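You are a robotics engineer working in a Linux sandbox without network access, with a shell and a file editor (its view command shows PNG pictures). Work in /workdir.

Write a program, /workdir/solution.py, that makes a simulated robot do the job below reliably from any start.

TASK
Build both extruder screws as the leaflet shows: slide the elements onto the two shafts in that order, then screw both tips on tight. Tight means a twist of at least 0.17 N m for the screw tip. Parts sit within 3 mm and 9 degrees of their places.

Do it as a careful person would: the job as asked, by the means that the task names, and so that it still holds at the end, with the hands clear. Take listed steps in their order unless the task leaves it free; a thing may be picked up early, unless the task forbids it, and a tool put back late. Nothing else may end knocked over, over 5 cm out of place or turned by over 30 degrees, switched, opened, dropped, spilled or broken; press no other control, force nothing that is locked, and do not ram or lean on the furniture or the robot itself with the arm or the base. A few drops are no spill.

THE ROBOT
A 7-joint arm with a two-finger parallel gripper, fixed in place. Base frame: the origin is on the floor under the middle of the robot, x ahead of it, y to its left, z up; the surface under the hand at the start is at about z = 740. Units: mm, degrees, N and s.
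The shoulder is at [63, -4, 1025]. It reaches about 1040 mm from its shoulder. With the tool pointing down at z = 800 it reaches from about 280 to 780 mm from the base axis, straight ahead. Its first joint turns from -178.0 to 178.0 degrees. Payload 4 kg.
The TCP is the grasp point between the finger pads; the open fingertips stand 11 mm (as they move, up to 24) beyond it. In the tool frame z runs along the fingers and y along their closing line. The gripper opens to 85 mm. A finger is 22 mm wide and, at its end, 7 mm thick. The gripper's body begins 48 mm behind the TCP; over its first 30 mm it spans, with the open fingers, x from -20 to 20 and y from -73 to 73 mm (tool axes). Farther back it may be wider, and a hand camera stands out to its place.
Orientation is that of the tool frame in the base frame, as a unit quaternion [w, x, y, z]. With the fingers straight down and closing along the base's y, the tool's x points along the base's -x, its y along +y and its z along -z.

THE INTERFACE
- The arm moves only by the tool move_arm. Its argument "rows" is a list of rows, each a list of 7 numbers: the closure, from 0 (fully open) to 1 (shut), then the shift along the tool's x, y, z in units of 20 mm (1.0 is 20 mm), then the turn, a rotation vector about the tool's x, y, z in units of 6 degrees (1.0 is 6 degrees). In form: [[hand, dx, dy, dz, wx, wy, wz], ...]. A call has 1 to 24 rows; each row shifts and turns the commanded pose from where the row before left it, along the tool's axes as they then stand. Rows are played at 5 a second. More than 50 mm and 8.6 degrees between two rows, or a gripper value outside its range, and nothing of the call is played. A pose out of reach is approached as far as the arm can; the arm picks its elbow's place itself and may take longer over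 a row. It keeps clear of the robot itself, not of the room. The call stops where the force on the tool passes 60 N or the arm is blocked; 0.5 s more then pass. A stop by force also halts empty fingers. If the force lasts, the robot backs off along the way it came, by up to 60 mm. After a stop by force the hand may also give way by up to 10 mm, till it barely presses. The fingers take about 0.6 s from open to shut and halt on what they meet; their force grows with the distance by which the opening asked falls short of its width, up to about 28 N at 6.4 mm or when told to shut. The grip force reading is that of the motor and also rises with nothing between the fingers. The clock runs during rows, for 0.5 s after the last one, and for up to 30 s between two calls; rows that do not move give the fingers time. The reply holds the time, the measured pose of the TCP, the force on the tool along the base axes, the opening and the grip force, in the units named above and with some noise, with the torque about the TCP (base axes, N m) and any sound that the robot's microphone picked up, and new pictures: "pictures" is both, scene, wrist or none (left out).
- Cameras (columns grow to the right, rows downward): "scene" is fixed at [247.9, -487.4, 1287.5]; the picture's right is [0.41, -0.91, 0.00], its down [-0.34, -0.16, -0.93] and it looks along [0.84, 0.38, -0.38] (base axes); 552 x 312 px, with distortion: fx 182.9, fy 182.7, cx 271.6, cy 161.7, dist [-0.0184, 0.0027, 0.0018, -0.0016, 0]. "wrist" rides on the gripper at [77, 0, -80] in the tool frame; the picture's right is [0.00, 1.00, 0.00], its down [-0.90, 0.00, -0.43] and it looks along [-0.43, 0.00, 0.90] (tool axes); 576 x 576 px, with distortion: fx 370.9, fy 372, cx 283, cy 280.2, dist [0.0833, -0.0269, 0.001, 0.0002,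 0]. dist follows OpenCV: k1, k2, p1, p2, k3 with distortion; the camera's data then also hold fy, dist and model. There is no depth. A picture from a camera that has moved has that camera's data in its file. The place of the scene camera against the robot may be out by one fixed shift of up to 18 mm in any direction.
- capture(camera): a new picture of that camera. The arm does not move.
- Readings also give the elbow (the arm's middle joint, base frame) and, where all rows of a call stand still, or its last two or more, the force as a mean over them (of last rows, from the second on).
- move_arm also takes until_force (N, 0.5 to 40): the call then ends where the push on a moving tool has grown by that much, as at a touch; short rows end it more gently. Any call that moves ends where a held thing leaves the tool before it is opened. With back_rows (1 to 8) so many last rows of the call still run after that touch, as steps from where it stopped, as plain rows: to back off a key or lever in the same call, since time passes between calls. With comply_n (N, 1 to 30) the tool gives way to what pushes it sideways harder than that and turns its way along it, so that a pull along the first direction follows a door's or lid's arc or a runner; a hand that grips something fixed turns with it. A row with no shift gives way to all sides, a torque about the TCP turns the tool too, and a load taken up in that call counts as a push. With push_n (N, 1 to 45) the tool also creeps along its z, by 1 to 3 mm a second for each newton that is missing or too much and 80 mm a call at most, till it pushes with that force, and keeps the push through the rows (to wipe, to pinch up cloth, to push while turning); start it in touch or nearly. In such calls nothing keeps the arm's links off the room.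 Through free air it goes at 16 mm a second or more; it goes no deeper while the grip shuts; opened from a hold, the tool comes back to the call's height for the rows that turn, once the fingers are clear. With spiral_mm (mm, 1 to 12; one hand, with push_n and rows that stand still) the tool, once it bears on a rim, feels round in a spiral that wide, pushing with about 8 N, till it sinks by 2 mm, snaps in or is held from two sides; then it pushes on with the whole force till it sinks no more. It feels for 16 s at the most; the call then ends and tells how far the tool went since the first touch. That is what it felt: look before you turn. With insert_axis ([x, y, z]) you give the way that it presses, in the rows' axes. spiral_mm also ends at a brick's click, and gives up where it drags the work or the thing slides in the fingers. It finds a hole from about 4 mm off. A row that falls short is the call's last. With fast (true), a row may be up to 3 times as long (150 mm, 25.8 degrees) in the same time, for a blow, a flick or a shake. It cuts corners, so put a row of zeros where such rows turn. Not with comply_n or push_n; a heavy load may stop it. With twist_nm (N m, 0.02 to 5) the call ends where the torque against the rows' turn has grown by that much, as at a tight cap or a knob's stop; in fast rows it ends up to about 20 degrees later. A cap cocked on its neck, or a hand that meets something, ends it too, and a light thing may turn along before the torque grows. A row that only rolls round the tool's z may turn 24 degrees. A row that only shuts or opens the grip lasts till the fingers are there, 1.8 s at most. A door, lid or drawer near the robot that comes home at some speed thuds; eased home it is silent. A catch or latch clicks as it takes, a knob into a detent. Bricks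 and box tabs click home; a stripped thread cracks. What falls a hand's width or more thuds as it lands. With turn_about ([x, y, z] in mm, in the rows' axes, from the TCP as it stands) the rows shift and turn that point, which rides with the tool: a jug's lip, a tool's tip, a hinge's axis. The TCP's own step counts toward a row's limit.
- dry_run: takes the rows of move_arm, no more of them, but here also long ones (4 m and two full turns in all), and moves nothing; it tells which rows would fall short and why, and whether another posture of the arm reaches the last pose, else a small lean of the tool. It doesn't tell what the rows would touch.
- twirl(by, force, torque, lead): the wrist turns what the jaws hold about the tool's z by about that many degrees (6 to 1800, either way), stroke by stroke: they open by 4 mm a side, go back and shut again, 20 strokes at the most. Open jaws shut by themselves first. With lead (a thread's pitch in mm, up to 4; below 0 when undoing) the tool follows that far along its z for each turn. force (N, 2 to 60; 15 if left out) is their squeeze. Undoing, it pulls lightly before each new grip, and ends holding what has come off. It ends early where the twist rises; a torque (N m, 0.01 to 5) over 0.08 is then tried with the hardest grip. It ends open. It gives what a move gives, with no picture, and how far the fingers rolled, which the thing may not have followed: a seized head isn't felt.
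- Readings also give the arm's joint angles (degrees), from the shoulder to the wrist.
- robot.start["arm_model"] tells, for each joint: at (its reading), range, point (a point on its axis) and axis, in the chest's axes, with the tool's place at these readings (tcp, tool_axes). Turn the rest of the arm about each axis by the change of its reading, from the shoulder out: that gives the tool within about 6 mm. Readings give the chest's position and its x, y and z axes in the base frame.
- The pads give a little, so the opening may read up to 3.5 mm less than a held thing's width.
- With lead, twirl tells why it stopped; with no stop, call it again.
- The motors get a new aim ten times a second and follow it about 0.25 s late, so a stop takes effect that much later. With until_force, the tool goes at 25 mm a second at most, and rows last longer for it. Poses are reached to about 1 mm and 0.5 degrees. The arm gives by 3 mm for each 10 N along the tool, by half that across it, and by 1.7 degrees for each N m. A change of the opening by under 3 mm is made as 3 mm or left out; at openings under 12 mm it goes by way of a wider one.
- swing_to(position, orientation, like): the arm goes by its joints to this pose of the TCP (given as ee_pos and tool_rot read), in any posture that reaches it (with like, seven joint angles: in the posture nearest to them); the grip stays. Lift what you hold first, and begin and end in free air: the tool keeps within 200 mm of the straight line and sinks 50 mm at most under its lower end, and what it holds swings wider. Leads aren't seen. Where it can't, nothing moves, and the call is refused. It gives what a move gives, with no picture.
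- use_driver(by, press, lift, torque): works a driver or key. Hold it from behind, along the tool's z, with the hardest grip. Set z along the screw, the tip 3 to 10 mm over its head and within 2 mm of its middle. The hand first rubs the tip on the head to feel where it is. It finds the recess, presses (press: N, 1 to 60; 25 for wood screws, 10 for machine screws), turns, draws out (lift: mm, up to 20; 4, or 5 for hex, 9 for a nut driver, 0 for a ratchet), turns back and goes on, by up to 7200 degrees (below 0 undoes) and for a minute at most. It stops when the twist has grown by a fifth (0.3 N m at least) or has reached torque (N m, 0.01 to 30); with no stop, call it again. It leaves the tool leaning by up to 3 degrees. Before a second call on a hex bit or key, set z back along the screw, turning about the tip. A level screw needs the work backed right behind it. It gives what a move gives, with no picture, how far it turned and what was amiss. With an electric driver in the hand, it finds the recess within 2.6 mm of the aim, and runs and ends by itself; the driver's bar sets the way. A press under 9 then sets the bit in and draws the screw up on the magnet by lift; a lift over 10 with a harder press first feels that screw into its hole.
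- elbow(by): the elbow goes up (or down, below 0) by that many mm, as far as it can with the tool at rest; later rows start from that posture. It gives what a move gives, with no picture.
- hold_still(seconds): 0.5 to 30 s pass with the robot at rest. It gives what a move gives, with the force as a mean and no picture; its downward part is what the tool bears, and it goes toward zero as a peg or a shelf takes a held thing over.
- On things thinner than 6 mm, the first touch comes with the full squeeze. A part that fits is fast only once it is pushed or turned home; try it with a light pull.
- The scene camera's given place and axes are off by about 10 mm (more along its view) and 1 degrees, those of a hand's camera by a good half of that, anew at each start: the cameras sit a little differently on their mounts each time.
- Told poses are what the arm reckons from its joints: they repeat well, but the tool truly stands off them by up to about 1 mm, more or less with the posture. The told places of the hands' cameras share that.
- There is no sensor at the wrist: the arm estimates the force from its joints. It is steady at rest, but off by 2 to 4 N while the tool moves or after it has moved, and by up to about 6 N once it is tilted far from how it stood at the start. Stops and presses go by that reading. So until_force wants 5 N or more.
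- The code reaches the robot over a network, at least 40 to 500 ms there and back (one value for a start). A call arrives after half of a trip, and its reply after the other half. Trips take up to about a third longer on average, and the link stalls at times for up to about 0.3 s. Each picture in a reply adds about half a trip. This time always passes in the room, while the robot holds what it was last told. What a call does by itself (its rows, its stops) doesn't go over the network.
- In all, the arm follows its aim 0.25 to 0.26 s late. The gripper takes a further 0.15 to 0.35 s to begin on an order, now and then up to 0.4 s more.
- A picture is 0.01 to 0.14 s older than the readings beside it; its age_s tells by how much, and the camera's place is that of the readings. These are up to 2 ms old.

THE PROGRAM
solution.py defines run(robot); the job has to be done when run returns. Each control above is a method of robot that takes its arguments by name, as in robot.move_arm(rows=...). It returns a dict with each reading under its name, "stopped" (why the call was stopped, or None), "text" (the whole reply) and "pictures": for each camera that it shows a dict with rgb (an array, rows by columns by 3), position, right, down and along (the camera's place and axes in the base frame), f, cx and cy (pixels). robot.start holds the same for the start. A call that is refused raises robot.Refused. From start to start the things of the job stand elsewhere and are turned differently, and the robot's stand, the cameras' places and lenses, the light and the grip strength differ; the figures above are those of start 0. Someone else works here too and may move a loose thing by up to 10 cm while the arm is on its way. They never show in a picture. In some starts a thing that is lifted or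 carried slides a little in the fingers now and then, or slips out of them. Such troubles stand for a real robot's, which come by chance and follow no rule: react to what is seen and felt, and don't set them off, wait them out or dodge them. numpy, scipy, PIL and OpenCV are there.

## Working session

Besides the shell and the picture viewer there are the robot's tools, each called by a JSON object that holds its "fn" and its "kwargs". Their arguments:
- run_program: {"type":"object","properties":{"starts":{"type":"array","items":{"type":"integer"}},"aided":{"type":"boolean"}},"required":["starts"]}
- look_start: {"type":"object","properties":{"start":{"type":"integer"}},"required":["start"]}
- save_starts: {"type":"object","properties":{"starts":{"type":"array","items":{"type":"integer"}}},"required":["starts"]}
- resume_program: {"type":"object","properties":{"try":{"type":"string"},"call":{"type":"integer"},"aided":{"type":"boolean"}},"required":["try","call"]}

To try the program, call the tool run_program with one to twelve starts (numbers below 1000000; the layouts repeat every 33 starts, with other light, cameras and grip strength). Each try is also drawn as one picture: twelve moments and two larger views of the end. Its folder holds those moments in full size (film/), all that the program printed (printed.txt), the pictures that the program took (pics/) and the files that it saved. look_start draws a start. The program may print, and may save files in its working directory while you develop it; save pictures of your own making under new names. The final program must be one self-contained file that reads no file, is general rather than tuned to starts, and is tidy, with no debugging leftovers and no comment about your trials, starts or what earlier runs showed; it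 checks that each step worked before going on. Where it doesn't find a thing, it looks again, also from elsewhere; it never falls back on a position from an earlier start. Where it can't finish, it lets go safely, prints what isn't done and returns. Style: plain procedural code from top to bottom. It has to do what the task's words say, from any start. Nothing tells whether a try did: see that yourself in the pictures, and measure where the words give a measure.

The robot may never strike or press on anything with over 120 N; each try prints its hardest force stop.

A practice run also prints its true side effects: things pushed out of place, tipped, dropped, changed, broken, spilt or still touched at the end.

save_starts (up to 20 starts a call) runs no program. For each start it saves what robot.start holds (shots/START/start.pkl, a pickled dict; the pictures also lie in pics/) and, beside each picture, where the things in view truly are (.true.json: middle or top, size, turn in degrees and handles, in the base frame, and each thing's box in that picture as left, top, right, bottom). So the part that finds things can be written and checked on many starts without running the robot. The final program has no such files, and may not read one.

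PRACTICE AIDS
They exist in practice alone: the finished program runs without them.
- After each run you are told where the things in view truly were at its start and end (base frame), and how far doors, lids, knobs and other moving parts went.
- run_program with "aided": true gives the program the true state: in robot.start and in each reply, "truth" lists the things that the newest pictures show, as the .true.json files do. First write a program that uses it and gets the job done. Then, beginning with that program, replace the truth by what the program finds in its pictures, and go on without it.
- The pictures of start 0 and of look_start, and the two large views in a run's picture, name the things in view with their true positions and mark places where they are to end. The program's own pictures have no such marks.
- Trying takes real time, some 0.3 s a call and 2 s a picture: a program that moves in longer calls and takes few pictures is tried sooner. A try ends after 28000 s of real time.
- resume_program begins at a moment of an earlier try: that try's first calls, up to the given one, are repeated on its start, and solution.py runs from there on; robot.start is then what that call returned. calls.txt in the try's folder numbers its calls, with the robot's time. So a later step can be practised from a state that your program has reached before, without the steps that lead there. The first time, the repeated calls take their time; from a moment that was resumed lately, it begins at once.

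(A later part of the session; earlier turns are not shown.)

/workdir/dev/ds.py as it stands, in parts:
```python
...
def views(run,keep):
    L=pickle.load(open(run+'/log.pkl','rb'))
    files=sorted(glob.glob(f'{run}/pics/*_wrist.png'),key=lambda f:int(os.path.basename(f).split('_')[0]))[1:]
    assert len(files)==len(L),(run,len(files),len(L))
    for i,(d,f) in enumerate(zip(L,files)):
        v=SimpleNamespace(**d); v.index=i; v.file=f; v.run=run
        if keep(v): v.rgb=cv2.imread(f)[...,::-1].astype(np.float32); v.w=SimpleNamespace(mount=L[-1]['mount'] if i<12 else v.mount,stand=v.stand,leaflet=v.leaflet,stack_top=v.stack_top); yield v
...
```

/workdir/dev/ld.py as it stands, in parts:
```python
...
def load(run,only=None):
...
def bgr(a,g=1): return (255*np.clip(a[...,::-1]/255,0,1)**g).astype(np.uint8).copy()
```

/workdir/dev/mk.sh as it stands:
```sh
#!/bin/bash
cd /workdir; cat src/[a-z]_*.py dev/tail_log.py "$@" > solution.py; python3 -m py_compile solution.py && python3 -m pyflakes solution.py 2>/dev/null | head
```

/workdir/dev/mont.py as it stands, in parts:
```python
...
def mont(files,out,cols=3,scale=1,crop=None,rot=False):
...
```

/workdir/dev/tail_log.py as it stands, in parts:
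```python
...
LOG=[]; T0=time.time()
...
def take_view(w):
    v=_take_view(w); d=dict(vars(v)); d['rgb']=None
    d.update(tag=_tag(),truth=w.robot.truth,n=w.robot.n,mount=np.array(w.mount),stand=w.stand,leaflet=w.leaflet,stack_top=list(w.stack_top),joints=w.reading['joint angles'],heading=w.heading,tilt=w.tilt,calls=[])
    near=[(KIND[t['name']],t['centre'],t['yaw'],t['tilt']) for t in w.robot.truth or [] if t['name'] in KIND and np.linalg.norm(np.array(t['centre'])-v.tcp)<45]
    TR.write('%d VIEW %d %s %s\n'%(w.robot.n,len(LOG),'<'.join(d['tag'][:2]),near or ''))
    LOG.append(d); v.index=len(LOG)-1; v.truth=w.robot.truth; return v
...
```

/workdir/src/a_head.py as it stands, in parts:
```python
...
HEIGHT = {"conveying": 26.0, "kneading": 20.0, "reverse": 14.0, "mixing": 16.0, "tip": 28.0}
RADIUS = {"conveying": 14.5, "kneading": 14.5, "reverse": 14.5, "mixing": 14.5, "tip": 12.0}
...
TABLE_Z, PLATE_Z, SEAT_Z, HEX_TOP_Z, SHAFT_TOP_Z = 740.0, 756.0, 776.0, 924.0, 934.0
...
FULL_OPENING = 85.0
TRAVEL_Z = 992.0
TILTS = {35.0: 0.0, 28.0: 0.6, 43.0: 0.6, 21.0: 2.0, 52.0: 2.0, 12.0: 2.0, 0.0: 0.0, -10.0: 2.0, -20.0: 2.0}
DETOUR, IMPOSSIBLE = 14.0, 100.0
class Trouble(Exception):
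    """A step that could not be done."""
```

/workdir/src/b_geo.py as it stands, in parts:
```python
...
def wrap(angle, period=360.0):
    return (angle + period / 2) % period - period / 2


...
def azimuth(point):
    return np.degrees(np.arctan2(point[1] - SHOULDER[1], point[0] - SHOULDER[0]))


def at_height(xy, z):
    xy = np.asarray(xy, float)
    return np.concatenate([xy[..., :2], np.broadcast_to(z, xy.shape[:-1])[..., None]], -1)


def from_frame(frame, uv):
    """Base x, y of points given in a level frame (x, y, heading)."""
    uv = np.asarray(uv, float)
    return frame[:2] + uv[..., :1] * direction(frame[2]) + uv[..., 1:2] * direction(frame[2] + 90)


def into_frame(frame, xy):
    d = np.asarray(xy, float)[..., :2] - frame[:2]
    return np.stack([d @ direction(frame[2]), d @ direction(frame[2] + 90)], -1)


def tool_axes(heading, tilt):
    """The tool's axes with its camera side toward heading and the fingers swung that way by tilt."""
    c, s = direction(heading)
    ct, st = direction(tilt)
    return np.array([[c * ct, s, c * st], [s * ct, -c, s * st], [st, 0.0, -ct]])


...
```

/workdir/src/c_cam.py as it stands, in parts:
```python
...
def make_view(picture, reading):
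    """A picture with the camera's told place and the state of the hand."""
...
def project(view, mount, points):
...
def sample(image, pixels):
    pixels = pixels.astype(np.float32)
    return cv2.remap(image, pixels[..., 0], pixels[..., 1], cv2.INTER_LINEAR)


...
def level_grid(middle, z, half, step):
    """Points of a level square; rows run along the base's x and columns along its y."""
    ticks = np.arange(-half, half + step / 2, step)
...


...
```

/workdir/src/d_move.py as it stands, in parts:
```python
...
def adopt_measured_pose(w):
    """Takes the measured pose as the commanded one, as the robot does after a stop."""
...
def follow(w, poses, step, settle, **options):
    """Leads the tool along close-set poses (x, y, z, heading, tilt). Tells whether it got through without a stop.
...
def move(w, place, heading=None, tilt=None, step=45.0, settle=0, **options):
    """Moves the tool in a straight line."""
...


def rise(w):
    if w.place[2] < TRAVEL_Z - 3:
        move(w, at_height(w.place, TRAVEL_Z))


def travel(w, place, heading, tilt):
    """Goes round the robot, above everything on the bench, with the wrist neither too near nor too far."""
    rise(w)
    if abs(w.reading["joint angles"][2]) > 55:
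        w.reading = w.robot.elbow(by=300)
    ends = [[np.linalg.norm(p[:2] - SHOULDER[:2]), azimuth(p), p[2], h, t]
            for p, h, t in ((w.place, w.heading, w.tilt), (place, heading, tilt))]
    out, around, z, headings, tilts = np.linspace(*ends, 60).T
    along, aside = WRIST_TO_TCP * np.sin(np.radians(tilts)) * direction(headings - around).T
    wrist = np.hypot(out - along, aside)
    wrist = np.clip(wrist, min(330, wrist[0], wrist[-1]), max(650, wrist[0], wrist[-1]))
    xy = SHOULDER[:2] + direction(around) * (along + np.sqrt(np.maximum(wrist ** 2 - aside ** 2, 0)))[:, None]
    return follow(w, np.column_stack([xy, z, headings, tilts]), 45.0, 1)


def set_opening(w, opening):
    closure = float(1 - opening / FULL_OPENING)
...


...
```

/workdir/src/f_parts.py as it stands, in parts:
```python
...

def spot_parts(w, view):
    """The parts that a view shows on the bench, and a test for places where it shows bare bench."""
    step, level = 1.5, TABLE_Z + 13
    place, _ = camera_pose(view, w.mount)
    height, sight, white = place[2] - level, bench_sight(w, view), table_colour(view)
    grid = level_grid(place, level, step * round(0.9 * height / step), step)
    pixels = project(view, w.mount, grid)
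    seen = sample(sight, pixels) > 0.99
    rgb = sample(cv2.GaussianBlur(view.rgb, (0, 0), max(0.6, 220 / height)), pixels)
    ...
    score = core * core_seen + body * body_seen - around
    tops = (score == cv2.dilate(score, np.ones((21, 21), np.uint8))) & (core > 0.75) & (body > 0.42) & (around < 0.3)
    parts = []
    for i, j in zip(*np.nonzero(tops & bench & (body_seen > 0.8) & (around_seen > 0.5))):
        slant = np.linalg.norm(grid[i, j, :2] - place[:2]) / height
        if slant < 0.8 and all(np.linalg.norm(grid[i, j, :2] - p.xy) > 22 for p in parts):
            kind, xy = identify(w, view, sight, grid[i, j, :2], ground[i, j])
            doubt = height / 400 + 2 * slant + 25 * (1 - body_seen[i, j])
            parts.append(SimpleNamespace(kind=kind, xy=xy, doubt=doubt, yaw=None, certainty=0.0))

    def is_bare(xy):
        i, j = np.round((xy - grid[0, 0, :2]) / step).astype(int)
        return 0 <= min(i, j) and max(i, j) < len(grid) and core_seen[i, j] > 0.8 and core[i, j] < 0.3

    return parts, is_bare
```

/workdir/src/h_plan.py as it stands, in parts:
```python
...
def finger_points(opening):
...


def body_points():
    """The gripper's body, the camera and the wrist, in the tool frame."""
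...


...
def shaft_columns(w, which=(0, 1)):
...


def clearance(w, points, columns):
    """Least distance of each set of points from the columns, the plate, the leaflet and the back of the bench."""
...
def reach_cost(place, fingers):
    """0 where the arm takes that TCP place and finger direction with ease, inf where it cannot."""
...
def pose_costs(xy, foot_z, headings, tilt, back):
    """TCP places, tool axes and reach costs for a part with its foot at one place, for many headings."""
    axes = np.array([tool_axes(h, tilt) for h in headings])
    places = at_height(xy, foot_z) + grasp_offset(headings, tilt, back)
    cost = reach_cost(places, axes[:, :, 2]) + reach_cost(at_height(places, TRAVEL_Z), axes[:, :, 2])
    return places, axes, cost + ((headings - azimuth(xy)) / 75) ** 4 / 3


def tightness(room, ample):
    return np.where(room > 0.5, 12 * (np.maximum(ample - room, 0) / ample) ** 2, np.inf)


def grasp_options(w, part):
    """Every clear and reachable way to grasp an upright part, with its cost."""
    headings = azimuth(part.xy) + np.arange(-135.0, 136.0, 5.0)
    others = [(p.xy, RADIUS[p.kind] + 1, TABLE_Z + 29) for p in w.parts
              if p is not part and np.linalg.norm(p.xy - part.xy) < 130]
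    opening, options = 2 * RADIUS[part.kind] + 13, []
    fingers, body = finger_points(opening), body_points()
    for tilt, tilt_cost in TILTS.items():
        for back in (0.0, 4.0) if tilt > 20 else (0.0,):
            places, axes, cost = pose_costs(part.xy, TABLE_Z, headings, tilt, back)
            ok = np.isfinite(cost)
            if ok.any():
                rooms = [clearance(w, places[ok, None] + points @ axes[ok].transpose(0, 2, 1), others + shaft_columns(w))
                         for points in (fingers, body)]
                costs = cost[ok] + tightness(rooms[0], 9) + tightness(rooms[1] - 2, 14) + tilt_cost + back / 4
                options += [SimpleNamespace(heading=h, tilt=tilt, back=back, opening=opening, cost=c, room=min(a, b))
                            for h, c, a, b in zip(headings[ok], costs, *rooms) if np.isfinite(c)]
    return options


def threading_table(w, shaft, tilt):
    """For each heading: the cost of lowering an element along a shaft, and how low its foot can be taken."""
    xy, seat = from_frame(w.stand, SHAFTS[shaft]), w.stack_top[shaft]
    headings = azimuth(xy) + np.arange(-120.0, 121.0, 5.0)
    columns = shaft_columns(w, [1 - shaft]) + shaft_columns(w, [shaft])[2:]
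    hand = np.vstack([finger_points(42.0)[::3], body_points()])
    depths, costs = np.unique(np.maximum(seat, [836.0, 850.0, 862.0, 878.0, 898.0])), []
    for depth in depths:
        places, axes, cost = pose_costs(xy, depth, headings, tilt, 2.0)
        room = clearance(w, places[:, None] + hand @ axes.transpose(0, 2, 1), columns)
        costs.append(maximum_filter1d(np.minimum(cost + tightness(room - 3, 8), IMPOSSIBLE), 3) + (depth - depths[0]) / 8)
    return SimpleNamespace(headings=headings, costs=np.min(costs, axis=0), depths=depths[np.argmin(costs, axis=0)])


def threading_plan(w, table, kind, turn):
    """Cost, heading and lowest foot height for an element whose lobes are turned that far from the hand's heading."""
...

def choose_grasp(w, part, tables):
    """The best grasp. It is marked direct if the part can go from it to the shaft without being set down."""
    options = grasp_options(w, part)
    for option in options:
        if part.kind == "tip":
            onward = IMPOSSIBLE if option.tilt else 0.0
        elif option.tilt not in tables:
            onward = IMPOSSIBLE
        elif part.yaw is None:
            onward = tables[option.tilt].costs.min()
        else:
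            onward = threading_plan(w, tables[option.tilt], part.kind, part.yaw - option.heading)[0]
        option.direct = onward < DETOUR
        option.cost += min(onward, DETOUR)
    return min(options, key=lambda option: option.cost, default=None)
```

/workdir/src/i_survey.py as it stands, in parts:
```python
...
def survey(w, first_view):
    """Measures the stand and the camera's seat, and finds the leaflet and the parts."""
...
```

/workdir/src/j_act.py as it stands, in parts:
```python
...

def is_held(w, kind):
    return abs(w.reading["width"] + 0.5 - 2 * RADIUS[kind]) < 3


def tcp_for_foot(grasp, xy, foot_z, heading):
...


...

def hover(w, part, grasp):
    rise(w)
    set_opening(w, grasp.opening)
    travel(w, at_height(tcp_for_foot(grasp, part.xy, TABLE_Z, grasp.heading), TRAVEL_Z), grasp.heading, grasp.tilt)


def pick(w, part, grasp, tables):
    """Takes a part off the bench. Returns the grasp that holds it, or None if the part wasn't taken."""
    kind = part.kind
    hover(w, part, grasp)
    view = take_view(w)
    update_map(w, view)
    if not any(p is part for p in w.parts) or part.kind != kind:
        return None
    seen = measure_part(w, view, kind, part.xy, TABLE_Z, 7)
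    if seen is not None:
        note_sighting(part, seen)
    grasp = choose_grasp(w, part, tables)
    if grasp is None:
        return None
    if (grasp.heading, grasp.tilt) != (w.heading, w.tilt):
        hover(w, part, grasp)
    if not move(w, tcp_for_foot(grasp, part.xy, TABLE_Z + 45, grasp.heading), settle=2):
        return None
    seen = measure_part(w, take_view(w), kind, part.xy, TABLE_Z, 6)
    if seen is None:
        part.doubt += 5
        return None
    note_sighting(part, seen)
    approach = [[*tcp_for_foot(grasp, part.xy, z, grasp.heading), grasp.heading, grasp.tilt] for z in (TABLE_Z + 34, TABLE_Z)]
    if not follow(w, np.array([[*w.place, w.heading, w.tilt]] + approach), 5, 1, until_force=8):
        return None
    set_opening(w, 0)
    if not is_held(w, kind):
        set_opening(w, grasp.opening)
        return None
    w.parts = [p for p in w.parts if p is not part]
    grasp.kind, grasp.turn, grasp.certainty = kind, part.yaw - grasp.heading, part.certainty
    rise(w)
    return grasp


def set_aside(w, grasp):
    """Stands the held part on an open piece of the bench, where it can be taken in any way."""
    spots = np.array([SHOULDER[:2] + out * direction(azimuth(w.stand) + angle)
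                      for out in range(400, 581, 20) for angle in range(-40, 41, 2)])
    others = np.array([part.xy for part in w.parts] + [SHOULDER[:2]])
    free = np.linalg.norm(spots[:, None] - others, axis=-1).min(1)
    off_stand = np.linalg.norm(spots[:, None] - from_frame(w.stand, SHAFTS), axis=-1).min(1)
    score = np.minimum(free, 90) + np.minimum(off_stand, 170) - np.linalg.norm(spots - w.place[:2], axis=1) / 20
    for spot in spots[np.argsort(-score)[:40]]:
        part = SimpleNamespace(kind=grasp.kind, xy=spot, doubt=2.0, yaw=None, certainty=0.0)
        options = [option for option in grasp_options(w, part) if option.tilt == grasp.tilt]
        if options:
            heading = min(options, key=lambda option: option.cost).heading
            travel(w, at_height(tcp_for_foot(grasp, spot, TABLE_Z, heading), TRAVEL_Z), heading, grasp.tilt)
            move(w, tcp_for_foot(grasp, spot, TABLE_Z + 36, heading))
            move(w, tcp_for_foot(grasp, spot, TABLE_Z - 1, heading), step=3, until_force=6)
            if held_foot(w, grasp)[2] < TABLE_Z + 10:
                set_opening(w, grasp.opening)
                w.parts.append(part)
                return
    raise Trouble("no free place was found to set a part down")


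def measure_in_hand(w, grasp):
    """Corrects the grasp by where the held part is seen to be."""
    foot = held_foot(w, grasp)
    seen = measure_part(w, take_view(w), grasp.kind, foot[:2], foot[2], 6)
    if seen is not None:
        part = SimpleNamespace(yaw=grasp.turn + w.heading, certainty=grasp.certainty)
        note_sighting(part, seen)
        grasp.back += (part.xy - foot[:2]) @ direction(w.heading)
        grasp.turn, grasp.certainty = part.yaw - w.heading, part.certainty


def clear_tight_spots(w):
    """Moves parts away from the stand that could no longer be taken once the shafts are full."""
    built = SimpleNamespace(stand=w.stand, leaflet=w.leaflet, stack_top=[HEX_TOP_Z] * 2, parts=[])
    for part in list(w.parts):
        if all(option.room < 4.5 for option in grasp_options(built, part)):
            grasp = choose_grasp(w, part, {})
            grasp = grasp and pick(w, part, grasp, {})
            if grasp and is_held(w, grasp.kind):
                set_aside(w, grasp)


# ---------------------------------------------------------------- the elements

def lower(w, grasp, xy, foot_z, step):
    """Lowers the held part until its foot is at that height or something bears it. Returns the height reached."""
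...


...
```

```bash
cd /workdir; cat > dev/ed.py <<'EOF'
def sub(f,a,b,n=1):
    f='/workdir/src/'+f; s=open(f).read(); assert a in s,(f,a); open(f,'w').write(s.replace(a,b) if n==0 else s.replace(a,b,n))
def cut(f,a,b,new):
    f='/workdir/src/'+f; s=open(f).read(); i=s.index(a); j=len(s) if b is None else s.index(b,i); open(f,'w').write(s[:i]+new+s[j:])
EOF
python3 - <<'EOF'
import sys; sys.path.insert(0,'dev')
from ed import *
sub('a_head.py','TRAVEL_Z = 992.0','TRAVEL_Z, LEAN_Z = 992.0, 900.0')
sub('a_head.py','-20.0: 2.0}','-20.0: 2.0, -32.0: 2.0}')
cut('d_move.py','def rise(w):','def travel','''def rise(w):
    """Goes straight up to the travelling height; fingers that were swung back are set upright on the way."""
    if w.place[2] < TRAVEL_Z - 3:
        stages = [(w.place[2], w.tilt), (max(w.place[2], LEAN_Z), w.tilt), (TRAVEL_Z, max(w.tilt, 0.0))]
        follow(w, np.array([[*w.place[:2], z, w.heading, tilt] for z, tilt in stages]), 45.0, 0)


def descend(w, place, tilt):
    """Comes down from the travelling height to a place in free air."""
    stages = [[*w.place, w.heading, w.tilt], [*place[:2], LEAN_Z, w.heading, tilt], [*place, w.heading, tilt]]
    return follow(w, np.array(stages), 45.0, 2)


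''')
cut('h_plan.py','    cost = reach_cost(places, axes','def tightness','''    high = np.array([tool_axes(h, max(tilt, 0.0))[:, 2] for h in headings])
    cost = reach_cost(places, axes[:, :, 2]) + np.maximum(reach_cost(at_height(places, LEAN_Z), axes[:, :, 2]),
                                                          reach_cost(at_height(places, TRAVEL_Z), high))
    return places, axes, cost + ((headings - azimuth(xy)) / 75) ** 4 / 3


''')
cut('h_plan.py','def grasp_options','def threading_table','''def clear_grasps(w, part, headings, tilt, back, width):
    """Those of the grasps at the given headings that are clear of everything and within reach, with their costs."""
    places, axes, cost = pose_costs(part.xy, TABLE_Z, headings, tilt, back)
    ok = np.isfinite(cost) & (np.abs(headings - azimuth(part.xy)) < 140)
    if not ok.any():
        return []
    columns = shaft_columns(w) + [(p.xy, RADIUS[p.kind] + (1 if p.axis is None else 5), TABLE_Z + 29)
                                  for p in w.parts if p is not part and np.linalg.norm(p.xy - part.xy) < 180]
    rooms = [clearance(w, places[ok, None] + points @ axes[ok].transpose(0, 2, 1), columns)
             for points in (finger_points(width + 13), body_points())]
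    costs = cost[ok] + tightness(rooms[0], 9) + tightness(rooms[1] - 2, 14) + TILTS.get(tilt, 0)
    return [SimpleNamespace(kind=part.kind, heading=heading, tilt=tilt, release_tilt=tilt, back=back, width=width,
                            opening=width + 13, cost=cost, room=min(a, b), direct=False)
            for heading, cost, a, b in zip(headings[ok], costs, *rooms) if np.isfinite(cost)]


def all_round(xy):
    return azimuth(xy) + np.arange(-135.0, 136.0, 5.0)


def upright_grasps(w, part, tables):
    """Grasps for a standing part. One is direct if the part can go from it to the shaft without being set down."""
    options = [option for tilt in TILTS for back in {0.0, 4.0 * (tilt > 20) - 4.0 * (tilt < 0)}
               for option in clear_grasps(w, part, all_round(part.xy), tilt, back, 2 * RADIUS[part.kind])]
    for option in options:
        if part.kind == "tip":
            onward = IMPOSSIBLE if option.tilt else 0.0
        elif option.tilt not in tables:
            onward = IMPOSSIBLE
        elif part.yaw is None:
            onward = tables[option.tilt].costs.min()
        else:
            onward = threading_plan(w, tables[option.tilt], part.kind, part.yaw - option.heading)[0]
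        option.direct = onward < DETOUR
        option.cost += min(onward, DETOUR) + abs(option.back) / 4
    return options


def lying_grasps(w, part):
    """Grasps for a part on its side. The good ones let it be stood up by swinging the fingers before they open."""
    options = []
    for quarter, toward_top in enumerate((1, 0, -1, 0)):
        heading = azimuth(part.xy) + wrap(part.axis + 90 * quarter - azimuth(part.xy))
        width = 2 * RADIUS[part.kind] if toward_top else HEIGHT[part.kind]
        back = 6.0 * toward_top * (part.kind == "tip")
        for tilt in TILTS:
            way = toward_top if part.kind == "tip" else abs(toward_top) * np.sign(11 - tilt)
            swing_by = np.clip(tilt + 90 * way, -40, 62) - tilt
            for option in clear_grasps(w, part, np.array([heading]), tilt, back, width):
                option.release_tilt += swing_by * (abs(swing_by) > 60)
                option.cost += (90 - abs(swing_by)) / 5 if abs(swing_by) > 60 else DETOUR
                options.append(option)
    return options


''')
cut('h_plan.py','def choose_grasp',None,'''def choose_grasp(w, part, tables):
    options = upright_grasps(w, part, tables) if part.axis is None else lying_grasps(w, part)
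    return min(options, key=lambda option: option.cost, default=None)


''')
sub('f_parts.py','parts.append(SimpleNamespace(kind=kind, xy=xy, doubt=doubt, yaw=None, certainty=0.0))','parts.append(new_part(kind, xy, doubt))')
sub('f_parts.py','def spot_parts(w, view):','''def new_part(kind, xy, doubt):
    """A loose part. Once measured it has a yaw if it stands, or the heading of its axis if it lies on its side."""
    return SimpleNamespace(kind=kind, xy=xy, doubt=doubt, yaw=None, certainty=0.0, axis=None)


def spot_parts(w, view):''')
sub('j_act.py','''def is_held(w, kind):
    return abs(w.reading["width"] + 0.5 - 2 * RADIUS[kind]) < 3''','''def is_held(w, grasp):
    return abs(w.reading["width"] + 0.5 - grasp.width) < 3''')
sub('j_act.py','is_held(w, grasp.kind)','is_held(w, grasp)',0)
sub('j_act.py','is_held(w, kind)','is_held(w, grasp)',0)
sub('k_main.py','is_held(w, kind)','is_held(w, grasp)',0)
cut('j_act.py','def hover','def pick','''def hover(w, grasp, xy):
    above = at_height(tcp_for_foot(grasp, xy, TABLE_Z, grasp.heading), TRAVEL_Z)
    return travel(w, above, grasp.heading, max(grasp.tilt, 0.0))


''')
sub('j_act.py','''    hover(w, part, grasp)
    view = take_view(w)''','''    rise(w)
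    set_opening(w, grasp.opening)
    hover(w, grasp, part.xy)
    view = take_view(w)''')
sub('j_act.py','''    if (grasp.heading, grasp.tilt) != (w.heading, w.tilt):
        hover(w, part, grasp)
    if not move(w, tcp_for_foot(grasp, part.xy, TABLE_Z + 45, grasp.heading), settle=2):''','''    set_opening(w, grasp.opening)
    if not (hover(w, grasp, part.xy) and descend(w, tcp_for_foot(grasp, part.xy, TABLE_Z + 45, grasp.heading), grasp.tilt)):''')
sub('j_act.py','grasp.kind, grasp.turn, grasp.certainty = kind, part.yaw','grasp.turn, grasp.certainty = part.yaw')
cut('j_act.py','        part = SimpleNamespace(kind=grasp.kind, xy=spot','    raise Trouble("no free place','''        part = new_part(grasp.kind, spot, 5.0)
        options = clear_grasps(w, part, all_round(spot), grasp.release_tilt, grasp.back, grasp.width)
        if options:
            release = min(options, key=lambda option: option.cost)
            if not (hover(w, release, spot) and descend(w, tcp_for_foot(release, spot, TABLE_Z + 40, w.heading), release.tilt)):
                return
            if lower(w, release, spot, TABLE_Z - 1, 3) < TABLE_Z + 12:
                set_opening(w, release.opening)
                w.parts.append(part)
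                return
''')
sub('j_act.py','grasp_options(built, part)','upright_grasps(built, part, {})')
EOF
cat > dev/t30.py <<'EOF'
from ld import *
import time
KIND={'conveying element':'conveying','kneading block':'kneading','reverse element':'reverse','mixing element':'mixing','screw tip':'tip'}
ST=pickle.load(open('dev/stands.pkl','rb')); ST[23]=np.array([452.,-382,-45])
R=[]; N=[]
for s in range(33):
    T={}
    for t in [t for c in('scene','wrist') for t in json.load(open(f'shots/{s}/pics/000_{c}.true.json'))['things']]:
        if t['name'] in KIND: T[tuple(t['centre'][:2])]=new_part(KIND[t['name']],np.array(t['centre'][:2]),1)
    w=SimpleNamespace(stand=ST[s],parts=list(T.values()),stack_top=[776,776]); N.append(len(T))
    umax=max([into_frame(w.stand,p.xy)[0] for p in w.parts if abs(into_frame(w.stand,p.xy)[1])<200])
    w.leaflet=np.array([*from_frame(w.stand,[max(200,umax+45),-20]),w.stand[2]])
    for p in w.parts:
        uv=into_frame(w.stand,p.xy)
        if np.hypot(uv[0],abs(uv[1])-45)>130 and uv[0]<130 and 350<np.linalg.norm(p.xy-[60,0])<700: continue
        r=[]
        for z in (776,{'conveying':898,'kneading':898,'reverse':836,'mixing':878,'tip':924}[p.kind]):
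            w.stack_top=[z,z]; t0=time.time(); O=upright_grasps(w,p,{}); dt=time.time()-t0
            b=min(O,key=lambda o:o.cost) if O else SimpleNamespace(cost=99,heading=0,tilt=0,room=0,back=0); r.append(b)
        R.append((b.cost-14,s,p.kind,np.round(uv),round(np.linalg.norm(p.xy-[60,0])),round(b.heading-azimuth(p.xy)),b.tilt,b.back,round(b.room,1),len(O),'bare',round(r[0].cost-14,1),round(r[0].room,1)))
R.sort(key=lambda r:-r[0]); print(len(R),dt,N)
for r in R[:14]: print(round(r[0],1),*r[1:])
EOF
python3 dev/t30.py
```

```text
277 0.1344313621520996 [16, 16, 16, 16, 16, 16, 16, 16, 16, 16, 16, 16, 16, 16, 15, 16, 16, 16, 16, 16, 16, 15, 16, 16, 16, 16, 16, 16, 16, 16, 16, 16, 16]
85 20 tip [248. 210.] 758 -16 0 0 0 0 bare 85 0
85 25 mixing [ 219. -229.] 783 17 0 0 0 0 bare 85 0
10.2 1 kneading [-60.  51.] 522 -5 35.0 4.0 3.5 14 bare 9.3 3.9
9.2 28 mixing [60. 30.] 640 0 -10.0 -4.0 5.4 7 bare 7.9 5.4
5.0 15 conveying [ 84. -21.] 714 -15 12.0 0.0 10.2 17 bare 3.1 15.3
4.9 32 conveying [68. 16.] 651 10 0.0 0.0 4.6 14 bare 1.9 6.8
4.4 23 tip [ 62. -43.] 610 5 -10.0 -4.0 7.0 10 bare 3.8 7.0
3.9 15 reverse [-64. -25.] 567 0 28.0 4.0 7.0 33 bare 3.9 7.0
3.8 23 conveying [-73.  -1.] 475 -10 28.0 0.0 8.2 134 bare 2.1 14.4
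3.5 19 reverse [-79.  -5.] 401 5 12.0 0.0 17.2 266 bare 3.5 17.2
3.0 25 conveying [-80.  12.] 450 -45 28.0 4.0 7.6 364 bare 2.2 16.2
3.0 25 reverse [ 65. -25.] 596 0 -10.0 -4.0 10.1 29 bare 3.0 10.1
2.4 28 reverse [ 83. -50.] 670 5 0.0 0.0 15.7 203 bare 2.1 8.7
2.3 9 conveying [-67.  90.] 515 -30 28.0 0.0 7.6 125 bare 2.3 7.6
```

```bash
cd /workdir; python3 - <<'EOF'
import sys; sys.path.insert(0,'dev')
from ed import *
cut('j_act.py','def clear_tight_spots','# ---------------------------------------------------------------- the elements','')
sub('k_main.py','''        clear_tight_spots(w)
        rise(w)
''','')
EOF
cat > dev/e_lay.py <<'EOF'
def _run(robot):
    first_view = make_view(robot.start["pictures"]["wrist"], robot.start)
    w = SimpleNamespace(robot=robot, reading=robot.start, closure=0.0, mount=np.zeros(6), stand=None, leaflet=None,
                        camera_in_tool=(first_view.place - first_view.tcp) @ first_view.tool, shafts=None, stack_top=[SEAT_Z, SEAT_Z], parts=[])
    adopt_measured_pose(w); survey(w, first_view); rng=np.random.default_rng(int(abs(first_view.rgb.mean())*100))
    global choose_grasp, all_round
    def choose_grasp(w,part,tables):
        O=[o for t in (-32.,52.) for o in clear_grasps(w,part,_all(part.xy),t,0.,2*RADIUS[part.kind])]
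        for o in O: o.release_tilt=o.tilt+(90 if o.tilt<0 else -90)
        return min(O,key=lambda o:o.cost,default=None)
    _all=all_round
    def all_round(xy): return azimuth(xy)+np.array([rng.uniform(-100,100)])
    for kind in ['conveying','kneading','conveying','tip','reverse','conveying','mixing','kneading','conveying','tip','mixing','reverse']:
        c=[(p,choose_grasp(w,p,{})) for p in w.parts if p.kind==kind and not getattr(p,'laid',0)]
        c=[x for x in c if x[1] and x[1].cost<6]
        if not c: continue
        part,g=min(c,key=lambda x:np.linalg.norm(x[0].xy-[480,0]))
        g=pick(w,part,g,{})
        if not g or not is_held(w,g): continue
        set_aside(w,g); p=w.parts[-1]; p.laid=1; axis=w.heading
        for tilt,H in ((0. if kind=='tip' else 35.,azimuth(p.xy)+rng.uniform(-60,60,8)),(rng.choice([-32.,0.,35.,52.]),azimuth(p.xy)+wrap(axis+np.array([0,180])-azimuth(p.xy)))):
            O=clear_grasps(w,p,H,tilt,0.,29.)
            if not O: continue
            o=min(O,key=lambda o:o.cost); hover(w,o,p.xy); v=take_view(w)
            T=min([t for t in v.truth if t['name'] in KIND],key=lambda t:np.linalg.norm(t['centre'][:2]-p.xy))
            if tilt==35.: TR.write('LAID %s %s\n'%(axis,T))
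            p.xy=np.array(T['centre'][:2]); LOG[-1]['calls'].append((kind,p.xy,TABLE_Z,axis))
            descend(w,tcp_for_foot(o,p.xy+rng.uniform(-3,3,2),TABLE_Z+45,o.heading),o.tilt); take_view(w); LOG[-1]['calls'].append((kind,p.xy,TABLE_Z,axis))
    rise(w)
EOF
dev/mk.sh dev/e_lay.py
```

```text
(no output)
```

{"fn": "run_program", "kwargs": {"starts": [0,10,17,23], "aided": true}}

```text
start 0: the program ran to its end; ended at 489 s after 275 calls; force stops 0; side effects: ext knead15 on the floor; picture: runs/027_start0/film.png
truly, at the start (base frame, mm): conveying element middle [577.0, 146.0, 753.0], turned -73.0 degrees; kneading block middle [509.0, 79.0, 750.0], turned 66.0 degrees; reverse element middle [558.0, 296.0, 747.0], turned 42.0 degrees; conveying element middle [617.0, 392.0, 753.0], turned 20.0 degrees; mixing element middle [772.0, 278.0, 748.0], turned -178.0 degrees; kneading block middle [715.0, 39.0, 750.0], turned -53.0 degrees; conveying element middle [658.0, 181.0, 753.0], turned -160.0 degrees; conveying element middle [758.0, -195.0, 753.0], turned -96.0 degrees; kneading block middle [712.0, -46.0, 750.0], turned 178.0 degrees; reverse element middle [612.0, -364.0, 747.0], turned 12.0 degrees; conveying element middle [682.0, -113.0, 753.0], turned 168.0 degrees; mixing element middle [455.0, -29.0, 748.0], turned -31.0 degrees; kneading block middle [513.0, -117.0, 750.0], turned -150.0 degrees; conveying element middle [695.0, -184.0, 753.0], turned -19.0 degrees; screw tip middle [722.0, 174.0, 754.0], turned -36.0 degrees; screw tip middle [419.0, -172.0, 754.0], turned 140.0 degrees
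truly, at the end (base frame, mm): conveying element middle [758.0, -195.0, 753.0], turned -96.0 degrees; kneading block middle [712.0, -46.0, 750.0], turned 178.0 degrees; reverse element middle [612.0, -364.0, 747.0], turned 12.0 degrees; conveying element middle [587.0, -243.0, 755.0], turned 163.0 degrees; mixing element middle [472.0, -287.0, 755.0], turned -59.0 degrees; screw tip middle [482.0, -158.0, 750.0], turned -173.0 degrees

start 10: the program ran to its end; ended at 569 s after 273 calls; force stops 0; side effects: none; picture: runs/027_start10/film.png
truly, at the start (base frame, mm): conveying element middle [710.0, 160.0, 753.0], turned 32.0 degrees; kneading block middle [484.0, 237.0, 750.0], turned 27.0 degrees; reverse element middle [627.0, 203.0, 747.0], turned -120.0 degrees; conveying element middle [596.0, 359.0, 753.0], turned 70.0 degrees; mixing element middle [429.0, 54.0, 748.0], turned 21.0 degrees; kneading block middle [517.0, 398.0, 750.0], turned -70.0 degrees; conveying element middle [541.0, 276.0, 753.0], turned 62.0 degrees; conveying element middle [557.0, -191.0, 753.0], turned 31.0 degrees; kneading block middle [715.0, -1.0, 750.0], turned -81.0 degrees; reverse element middle [691.0, -278.0, 747.0], turned 61.0 degrees; conveying element middle [646.0, -76.0, 753.0], turned 48.0 degrees; mixing element middle [403.0, -25.0, 748.0], turned -29.0 degrees; kneading block middle [720.0, -181.0, 750.0], turned 42.0 degrees; conveying element middle [637.0, 116.0, 753.0], turned -61.0 degrees; screw tip middle [661.0, 419.0, 754.0], turned 173.0 degrees; screw tip middle [625.0, 63.0, 754.0], turned -78.0 degrees
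truly, at the end (base frame, mm): conveying element middle [416.0, 405.0, 754.0], turned 53.0 degrees; kneading block middle [458.0, 315.0, 755.0], turned -17.0 degrees; reverse element middle [407.0, 236.0, 754.0], turned -122.0 degrees; conveying element middle [596.0, 359.0, 753.0], turned 70.0 degrees; mixing element middle [423.0, -166.0, 755.0], turned 161.0 degrees; kneading block middle [517.0, 398.0, 750.0], turned -70.0 degrees; conveying element middle [541.0, 276.0, 753.0], turned 62.0 degrees; conveying element middle [544.0, -188.0, 755.0], turned -32.0 degrees; kneading block middle [627.0, -89.0, 755.0], turned -172.0 degrees; reverse element middle [544.0, -273.0, 754.0], turned 134.0 degrees; conveying element middle [508.0, -106.0, 755.0], turned -164.0 degrees; mixing element middle [319.0, 294.0, 755.0], turned -177.0 degrees; kneading block middle [720.0, -181.0, 750.0], turned 42.0 degrees; conveying element middle [600.0, 47.0, 754.0], turned 90.0 degrees; screw tip middle [661.0, 419.0, 754.0], turned 173.0 degrees; screw tip middle [628.0, 61.0, 754.0], turned -78.0 degrees

start 17: the program ran to its end; ended at 414 s after 252 calls; force stops 0; side effects: ext mix14 on the floor; picture: runs/027_start17/film.png
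truly, at the start (base frame, mm): conveying element middle [459.0, 408.0, 753.0], turned 54.0 degrees; kneading block middle [450.0, 115.0, 750.0], turned 112.0 degrees; reverse element middle [544.0, 420.0, 747.0], turned -165.0 degrees; conveying element middle [589.0, 314.0, 753.0], turned -105.0 degrees; mixing element middle [668.0, -18.0, 748.0], turned -138.0 degrees; kneading block middle [687.0, 69.0, 750.0], turned -15.0 degrees; conveying element middle [422.0, 272.0, 753.0], turned -87.0 degrees; conveying element middle [612.0, 193.0, 753.0], turned 96.0 degrees; kneading block middle [590.0, -154.0, 750.0], turned 135.0 degrees; reverse element middle [515.0, -100.0, 747.0], turned -124.0 degrees; conveying element middle [616.0, 99.0, 753.0], turned 166.0 degrees; mixing element middle [426.0, -59.0, 748.0], turned 164.0 degrees; kneading block middle [350.0, 40.0, 750.0], turned 51.0 degrees; conveying element middle [535.0, -320.0, 753.0], turned 141.0 degrees; screw tip middle [644.0, 261.0, 754.0], turned -92.0 degrees; screw tip middle [371.0, -169.0, 754.0], turned 118.0 degrees
truly, at the end (base frame, mm): conveying element middle [459.0, 408.0, 753.0], turned 54.0 degrees; kneading block middle [484.0, -177.0, 755.0], turned 144.0 degrees; reverse element middle [544.0, 420.0, 747.0], turned -165.0 degrees; conveying element middle [589.0, 314.0, 753.0], turned -105.0 degrees; mixing element middle [626.0, -194.0, 748.0], turned 168.0 degrees; kneading block middle [687.0, 69.0, 750.0], turned -15.0 degrees; conveying element middle [403.0, 266.0, 755.0], turned -150.0 degrees; conveying element middle [492.0, 323.0, 755.0], turned 65.0 degrees; reverse element middle [634.0, -338.0, 755.0], turned -25.0 degrees; conveying element middle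 [616.0, 99.0, 753.0], turned 166.0 degrees; kneading block middle [350.0, 40.0, 750.0], turned 51.0 degrees; screw tip middle [337.0, -161.0, 752.0], turned 138.0 degrees; leaflet middle [831.0, 16.0, 873.0], turned -87.0 degrees; additive tin middle [900.0, 400.0, 775.0], turned -82.0 degrees

start 23: the program ran to its end; ended at 290 s after 176 calls; force stops 0; side effects: none; picture: runs/027_start23/film.png
truly, at the start (base frame, mm): conveying element middle [456.0, -62.0, 753.0], turned 149.0 degrees; kneading block middle [653.0, -400.0, 750.0], turned 27.0 degrees; reverse element middle [558.0, -131.0, 747.0], turned -119.0 degrees; conveying element middle [612.0, -180.0, 753.0], turned -86.0 degrees; mixing element middle [337.0, -185.0, 748.0], turned -178.0 degrees; kneading block middle [687.0, -293.0, 750.0], turned 140.0 degrees; conveying element middle [400.0, -331.0, 753.0], turned 49.0 degrees; conveying element middle [396.0, -526.0, 753.0], turned -7.0 degrees; kneading block middle [554.0, -506.0, 750.0], turned -71.0 degrees; reverse element middle [267.0, -315.0, 747.0], turned -120.0 degrees; conveying element middle [328.0, -341.0, 753.0], turned -119.0 degrees; mixing element middle [242.0, -697.0, 748.0], turned 63.0 degrees; kneading block middle [414.0, -624.0, 750.0], turned -179.0 degrees; conveying element middle [576.0, -397.0, 753.0], turned -79.0 degrees; screw tip middle [526.0, -230.0, 754.0], turned 133.0 degrees; screw tip middle [465.0, -456.0, 754.0], turned -59.0 degrees
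truly, at the end (base frame, mm): conveying element middle [461.0, -63.0, 755.0], turned 34.0 degrees; kneading block middle [653.0, -400.0, 750.0], turned 27.0 degrees; reverse element middle [552.0, -134.0, 755.0], turned -165.0 degrees; conveying element middle [634.0, -146.0, 755.0], turned -33.0 degrees; mixing element middle [337.0, -185.0, 748.0], turned -178.0 degrees; kneading block middle [633.0, -72.0, 755.0], turned -21.0 degrees; conveying element middle [400.0, -331.0, 753.0], turned 49.0 degrees; conveying element middle [396.0, -526.0, 753.0], turned -7.0 degrees; kneading block middle [554.0, -506.0, 750.0], turned -71.0 degrees; reverse element middle [240.0, -348.0, 755.0], turned -64.0 degrees; conveying element middle [328.0, -341.0, 753.0], turned -119.0 degrees; mixing element middle [242.0, -697.0, 748.0], turned 63.0 degrees; kneading block middle [414.0, -624.0, 750.0], turned -179.0 degrees; conveying element middle [576.0, -397.0, 753.0], turned -79.0 degrees; screw tip middle [596.0, -284.0, 754.0], turned 132.0 degrees; screw tip middle [465.0, -456.0, 754.0], turned -59.0 degrees
```

```bash
cd /workdir; grep -h LAID runs/027_start10/trace.txt | head -1; cat > dev/t31.py <<'EOF'
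from ds import *
out=[]; ims=[]
for run in sorted(glob.glob('runs/027_*')):
    s=''; prev=None
    for v in views(run,lambda v:v.calls and v.tag[0]=='_run_code' or v.calls and 'pick' not in v.tag):
        kind,xy,z,axis=v.calls[0]
        T=min([t for t in v.truth if t['name'] in KIND],key=lambda t:np.linalg.norm(t['centre'][:2]-xy))
        if KIND[T['name']]!=kind or abs(T['tilt']-90)>25: continue
        c=SimpleNamespace(v=v,kind=kind,xy=np.array(T['centre'][:2]),axis=axis,T=T,phase='hover' if v.tcp[2]>950 else 'near'); v.rgb=v.rgb.astype(np.uint8); v.truth=None; out.append(c)
        if prev is None or prev.axis!=axis: s+='\n%s %.0f:'%(kind[:4],axis)
        s+=' %s/%.0f'%(np.round(c.xy).astype(int).tolist(),T['yaw']); prev=c
    if run.endswith('10'): print(run,s)
pickle.dump(out,open('dev/lying.pkl','wb')); print(len(out))
for k,n in (('conveying',24),('kneading',12),('reverse',12),('mixing',6),('tip',6)):
    cs=[c for c in out if c.kind==k and c.phase=='near']; print(k,len(cs))
    for i in np.linspace(0,len(cs)-1,n).astype(int):
        c=cs[i]; g=level_grid((0,0),0,25,.44)[...,:2]; P=at_height(from_frame(np.r_[c.xy,c.axis],g),754)
        ims.append(bgr(sample(c.v.rgb.astype(np.float32),project(c.v,c.v.w.mount,P)),.7))
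mont(ims,'v.png',12,1)
EOF
python3 dev/t31.py
```

```text
LAID -73.02676708869859 {'name': 'conveying element', 'centre': [508.0, -106.0, 755.0], 'size': [29.0, 29.0, 26.0], 'yaw': -164.0, 'tilt': 90, 'foot_top_z': [735.0, 774.0]}
runs/027_start10 
conv -73: [508, -106]/-164 [508, -106]/-164 [508, -106]/-164 [508, -106]/-164
knea 75: [458, 315]/-17 [458, 315]/-17 [458, 315]/-17 [458, 315]/-17
reve -25: [407, 236]/-122 [407, 236]/-122 [407, 236]/-122 [407, 236]/-122
conv 58: [544, -188]/-32 [544, -188]/-32 [544, -188]/-32 [544, -188]/-32
mixi 71: [423, -166]/161 [423, -166]/161 [423, -166]/161 [423, -166]/161
knea -82: [627, -89]/-172 [627, -89]/-172 [627, -89]/-172 [627, -89]/-172
conv -37: [416, 405]/53 [416, 405]/53 [416, 405]/53 [416, 405]/53
mixi 91: [319, 294]/-177 [319, 294]/-177 [319, 294]/-177 [319, 294]/-177
reve 44: [544, -273]/134 [544, -273]/134 [544, -273]/134 [544, -273]/134
102
conveying 20
kneading 9
reverse 9
mixing 6
tip 4
```

View /workdir/v.png

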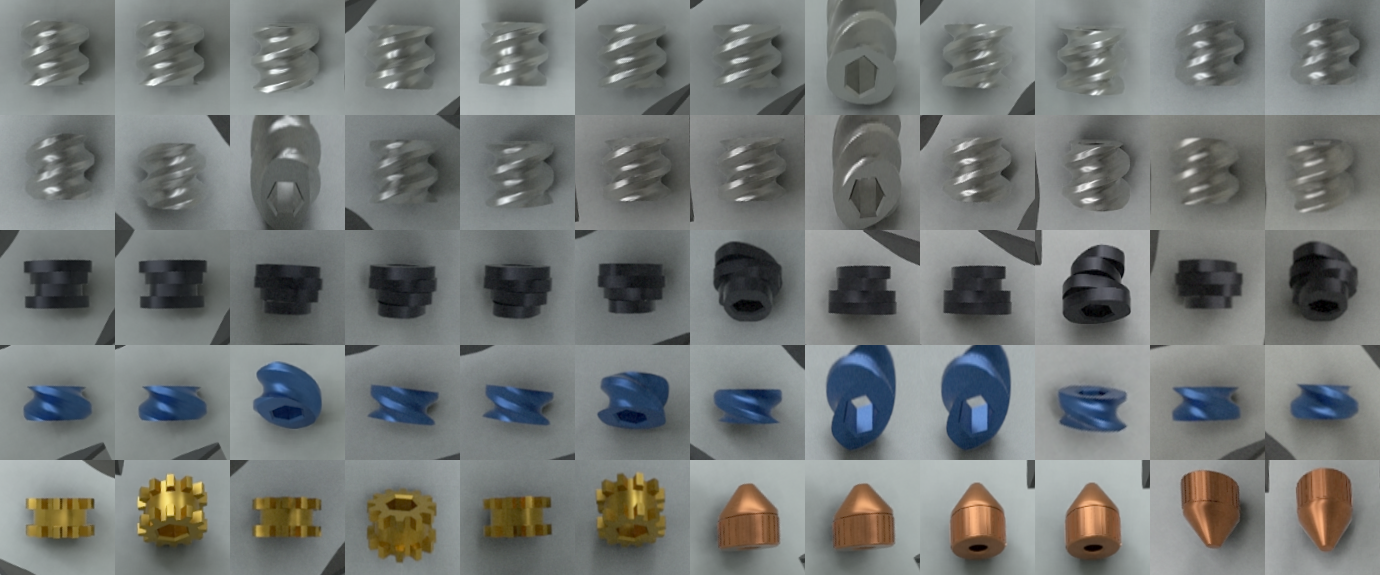

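```bash
cd /workdir; for r in runs/027_start0 runs/027_start17; do grep -n "set_opening<set_aside\|thud\|sound" $r/trace.txt | cut -c1-100 | head -14; grep -i "thud" $r/trace.txt | sed 's/.*j\[//' | cut -c1-200; done; python3 - <<'EOF'
import pickle,numpy as np
for r in ('027_start0','027_start17'):
    L=pickle.load(open(f'/workdir/runs/{r}/log.pkl','rb'))
    print(r,[(d['n'],d['calls'][0][0][:2],np.round(d['calls'][0][1]).astype(int).tolist()) for d in L if d['calls'] and 'pick' not in d['tag'] and d['tcp'][2]>950][:16])
EOF
```

```text
42:38  set_opening<set_aside t63.7 r50.3 [507.7, 210.3, 764.1] h-35 t58 F[0.8, -1.8, -1.8] Tz0.16 w4
70:62  set_opening<set_aside t101.0 r77.8 [443.4, 137.0, 766.1] h-2 t-38 F[1.3, 0.0, -2.4] Tz0.06 w4
92:80  set_opening<set_aside t134.4 r101.2 [593.2, -224.7, 763.7] h-105 t58 F[1.9, 0.1, -2.2] Tz-0.4
123:106  set_opening<set_aside t184.8 r135.2 [412.0, -179.9, 762.8] h32 t58 F[1.0, -3.3, 0.6] Tz0.6 
152:132  set_opening<set_aside t233.7 r167.2 [540.5, 293.1, 766.8] h-35 t-38 F[0.6, -0.1, -0.4] Tz0.
180:156  set_opening<set_aside t278.3 r194.5 [447.0, 253.2, 766.4] h-35 t-38 F[1.3, 0.2, 1.1] Tz0.3 
207:179  set_opening<set_aside t322.6 r219.1 [433.2, -262.1, 762.4] h31 t58 F[0.6, -1.2, 1.7] Tz0.39
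248:215  set_opening<pick t379.3 r255.9 [440.9, -255.1, 992.4] h12 t52 F[-0.6, -2.4, -0.6] Tz0.21 w4
250:217  travel<hover t384.2 r258.2 [692.6, -173.3, 991.8] h-81 t52 F[1.5, -2.0, -2.7] Tz-0.28 w42.5
265:229  set_opening<set_aside t410.4 r273.9 [379.4, -239.4, 766.4] h57 t-38 F[1.8, -1.1, -2.1] Tz-0
305:264  set_opening<pick t471.2 r312.7 [373.4, -246.6, 992.3] h-124 t35 F[2.0, -0.3, -3.6] Tz-0.25 
-108, 83, -115, 120, -105, -55, 175]   ['heard: thud']
-17, 61, -59, 64, -84, -104, 64]   ['heard: thud, thud, thud']
-25, 23, -15, 100, -141, -78, 51]   ['heard: thud']
43:39  set_opening<set_aside t65.0 r50.8 [502.3, 315.7, 766.1] h-25 t-38 F[-0.9, -1.8, 2.6] Tz-0.08 
70:62  set_opening<set_aside t101.4 r78.1 [475.2, -193.7, 763.4] h54 t58 F[2.1, -0.7, 2.2] Tz0.25 w4
98:86  set_opening<set_aside t146.7 r110.8 [401.0, 281.9, 764.5] h-61 t58 F[-1.7, 2.6, -1.4] Tz0.17 
129:113  set_opening<set_aside t209.0 r151.4 [402.4, -217.6, 767.1] h-70 t-38 F[2.1, -0.7, 3.7] Tz0.
161:142  set_opening<set_aside t255.9 r183.1 [454.3, -275.7, 763.2] h62 t58 F[2.9, 0.0, 2.5] Tz0.36 
212:186  set_opening<pick t310.9 r219.3 [466.5, -247.3, 992.3] h-69 t52 F[-1.7, 0.3, -2.3] Tz0.28 w4
256:223  set_opening<pick t365.5 r256.5 [497.4, -273.5, 991.3] h-18 t0 F[-1.3, -1.0, 0.5] Tz0.09 w42
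257:224  travel<hover t368.8 r258.1 [664.2, -24.4, 991.9] h58 t52 F[1.8, -0.8, 1.2] Tz0.22 w42.4 g0.
269:233  descend<set_aside t382.9 r269.3 [568.9, -238.0, 887.3] h49 t-38 F[-0.7, 0.4, 0.4] Tz0.18 w0
43, 82, 123, 126, 99, -62, -158]   ['heard: thud']
-6, 35, 46, 77, 155, -78, -146]   ['heard: thud', 'hardest press of base, trunk or arm so far: 36 N', 'stops so far: 1']
-22, 39, 7, 84, 118, -70, -64]   ['heard: thud', 'hardest press of base, trunk or arm so far: 36 N', 'stops so far: 1']
14, 67, 64, 58, 160, -86, -98]  stopped in row 7: the held thing left the tool; the commanded pose is now the measured one ['heard: thud', 'hardest press of base, trunk or arm so far: 36 N', 'stops so
027_start0 [(42, 'co', [521, 200]), (47, 'co', [521, 200]), (65, 'kn', [429, 140]), (83, 'co', [587, -243]), (89, 'co', [587, -243]), (110, 'ti', [422, -169]), (115, 'ti', [422, -169]), (135, 're', [531, 310]), (141, 're', [531, 310]), (159, 'co', [432, 254]), (164, 'co', [432, 254]), (182, 'mi', [450, -251]), (187, 'mi', [450, -251]), (205, 'kn', [450, -251]), (211, 'kn', [450, -251]), (232, 'co', [370, -250])]
027_start17 [(42, 'co', [492, 323]), (47, 'co', [492, 323]), (65, 'kn', [484, -177]), (71, 'kn', [484, -177]), (89, 'co', [403, 266]), (95, 'co', [403, 266]), (117, 'ti', [394, -206]), (123, 'ti', [394, -206]), (145, 're', [468, -259]), (147, 're', [468, -259]), (151, 're', [468, -259]), (176, 'mi', [468, -259]), (182, 'mi', [468, -259]), (213, 'ti', [497, -274]), (219, 'ti', [497, -274]), (237, 'mi', [535, -319])]
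```

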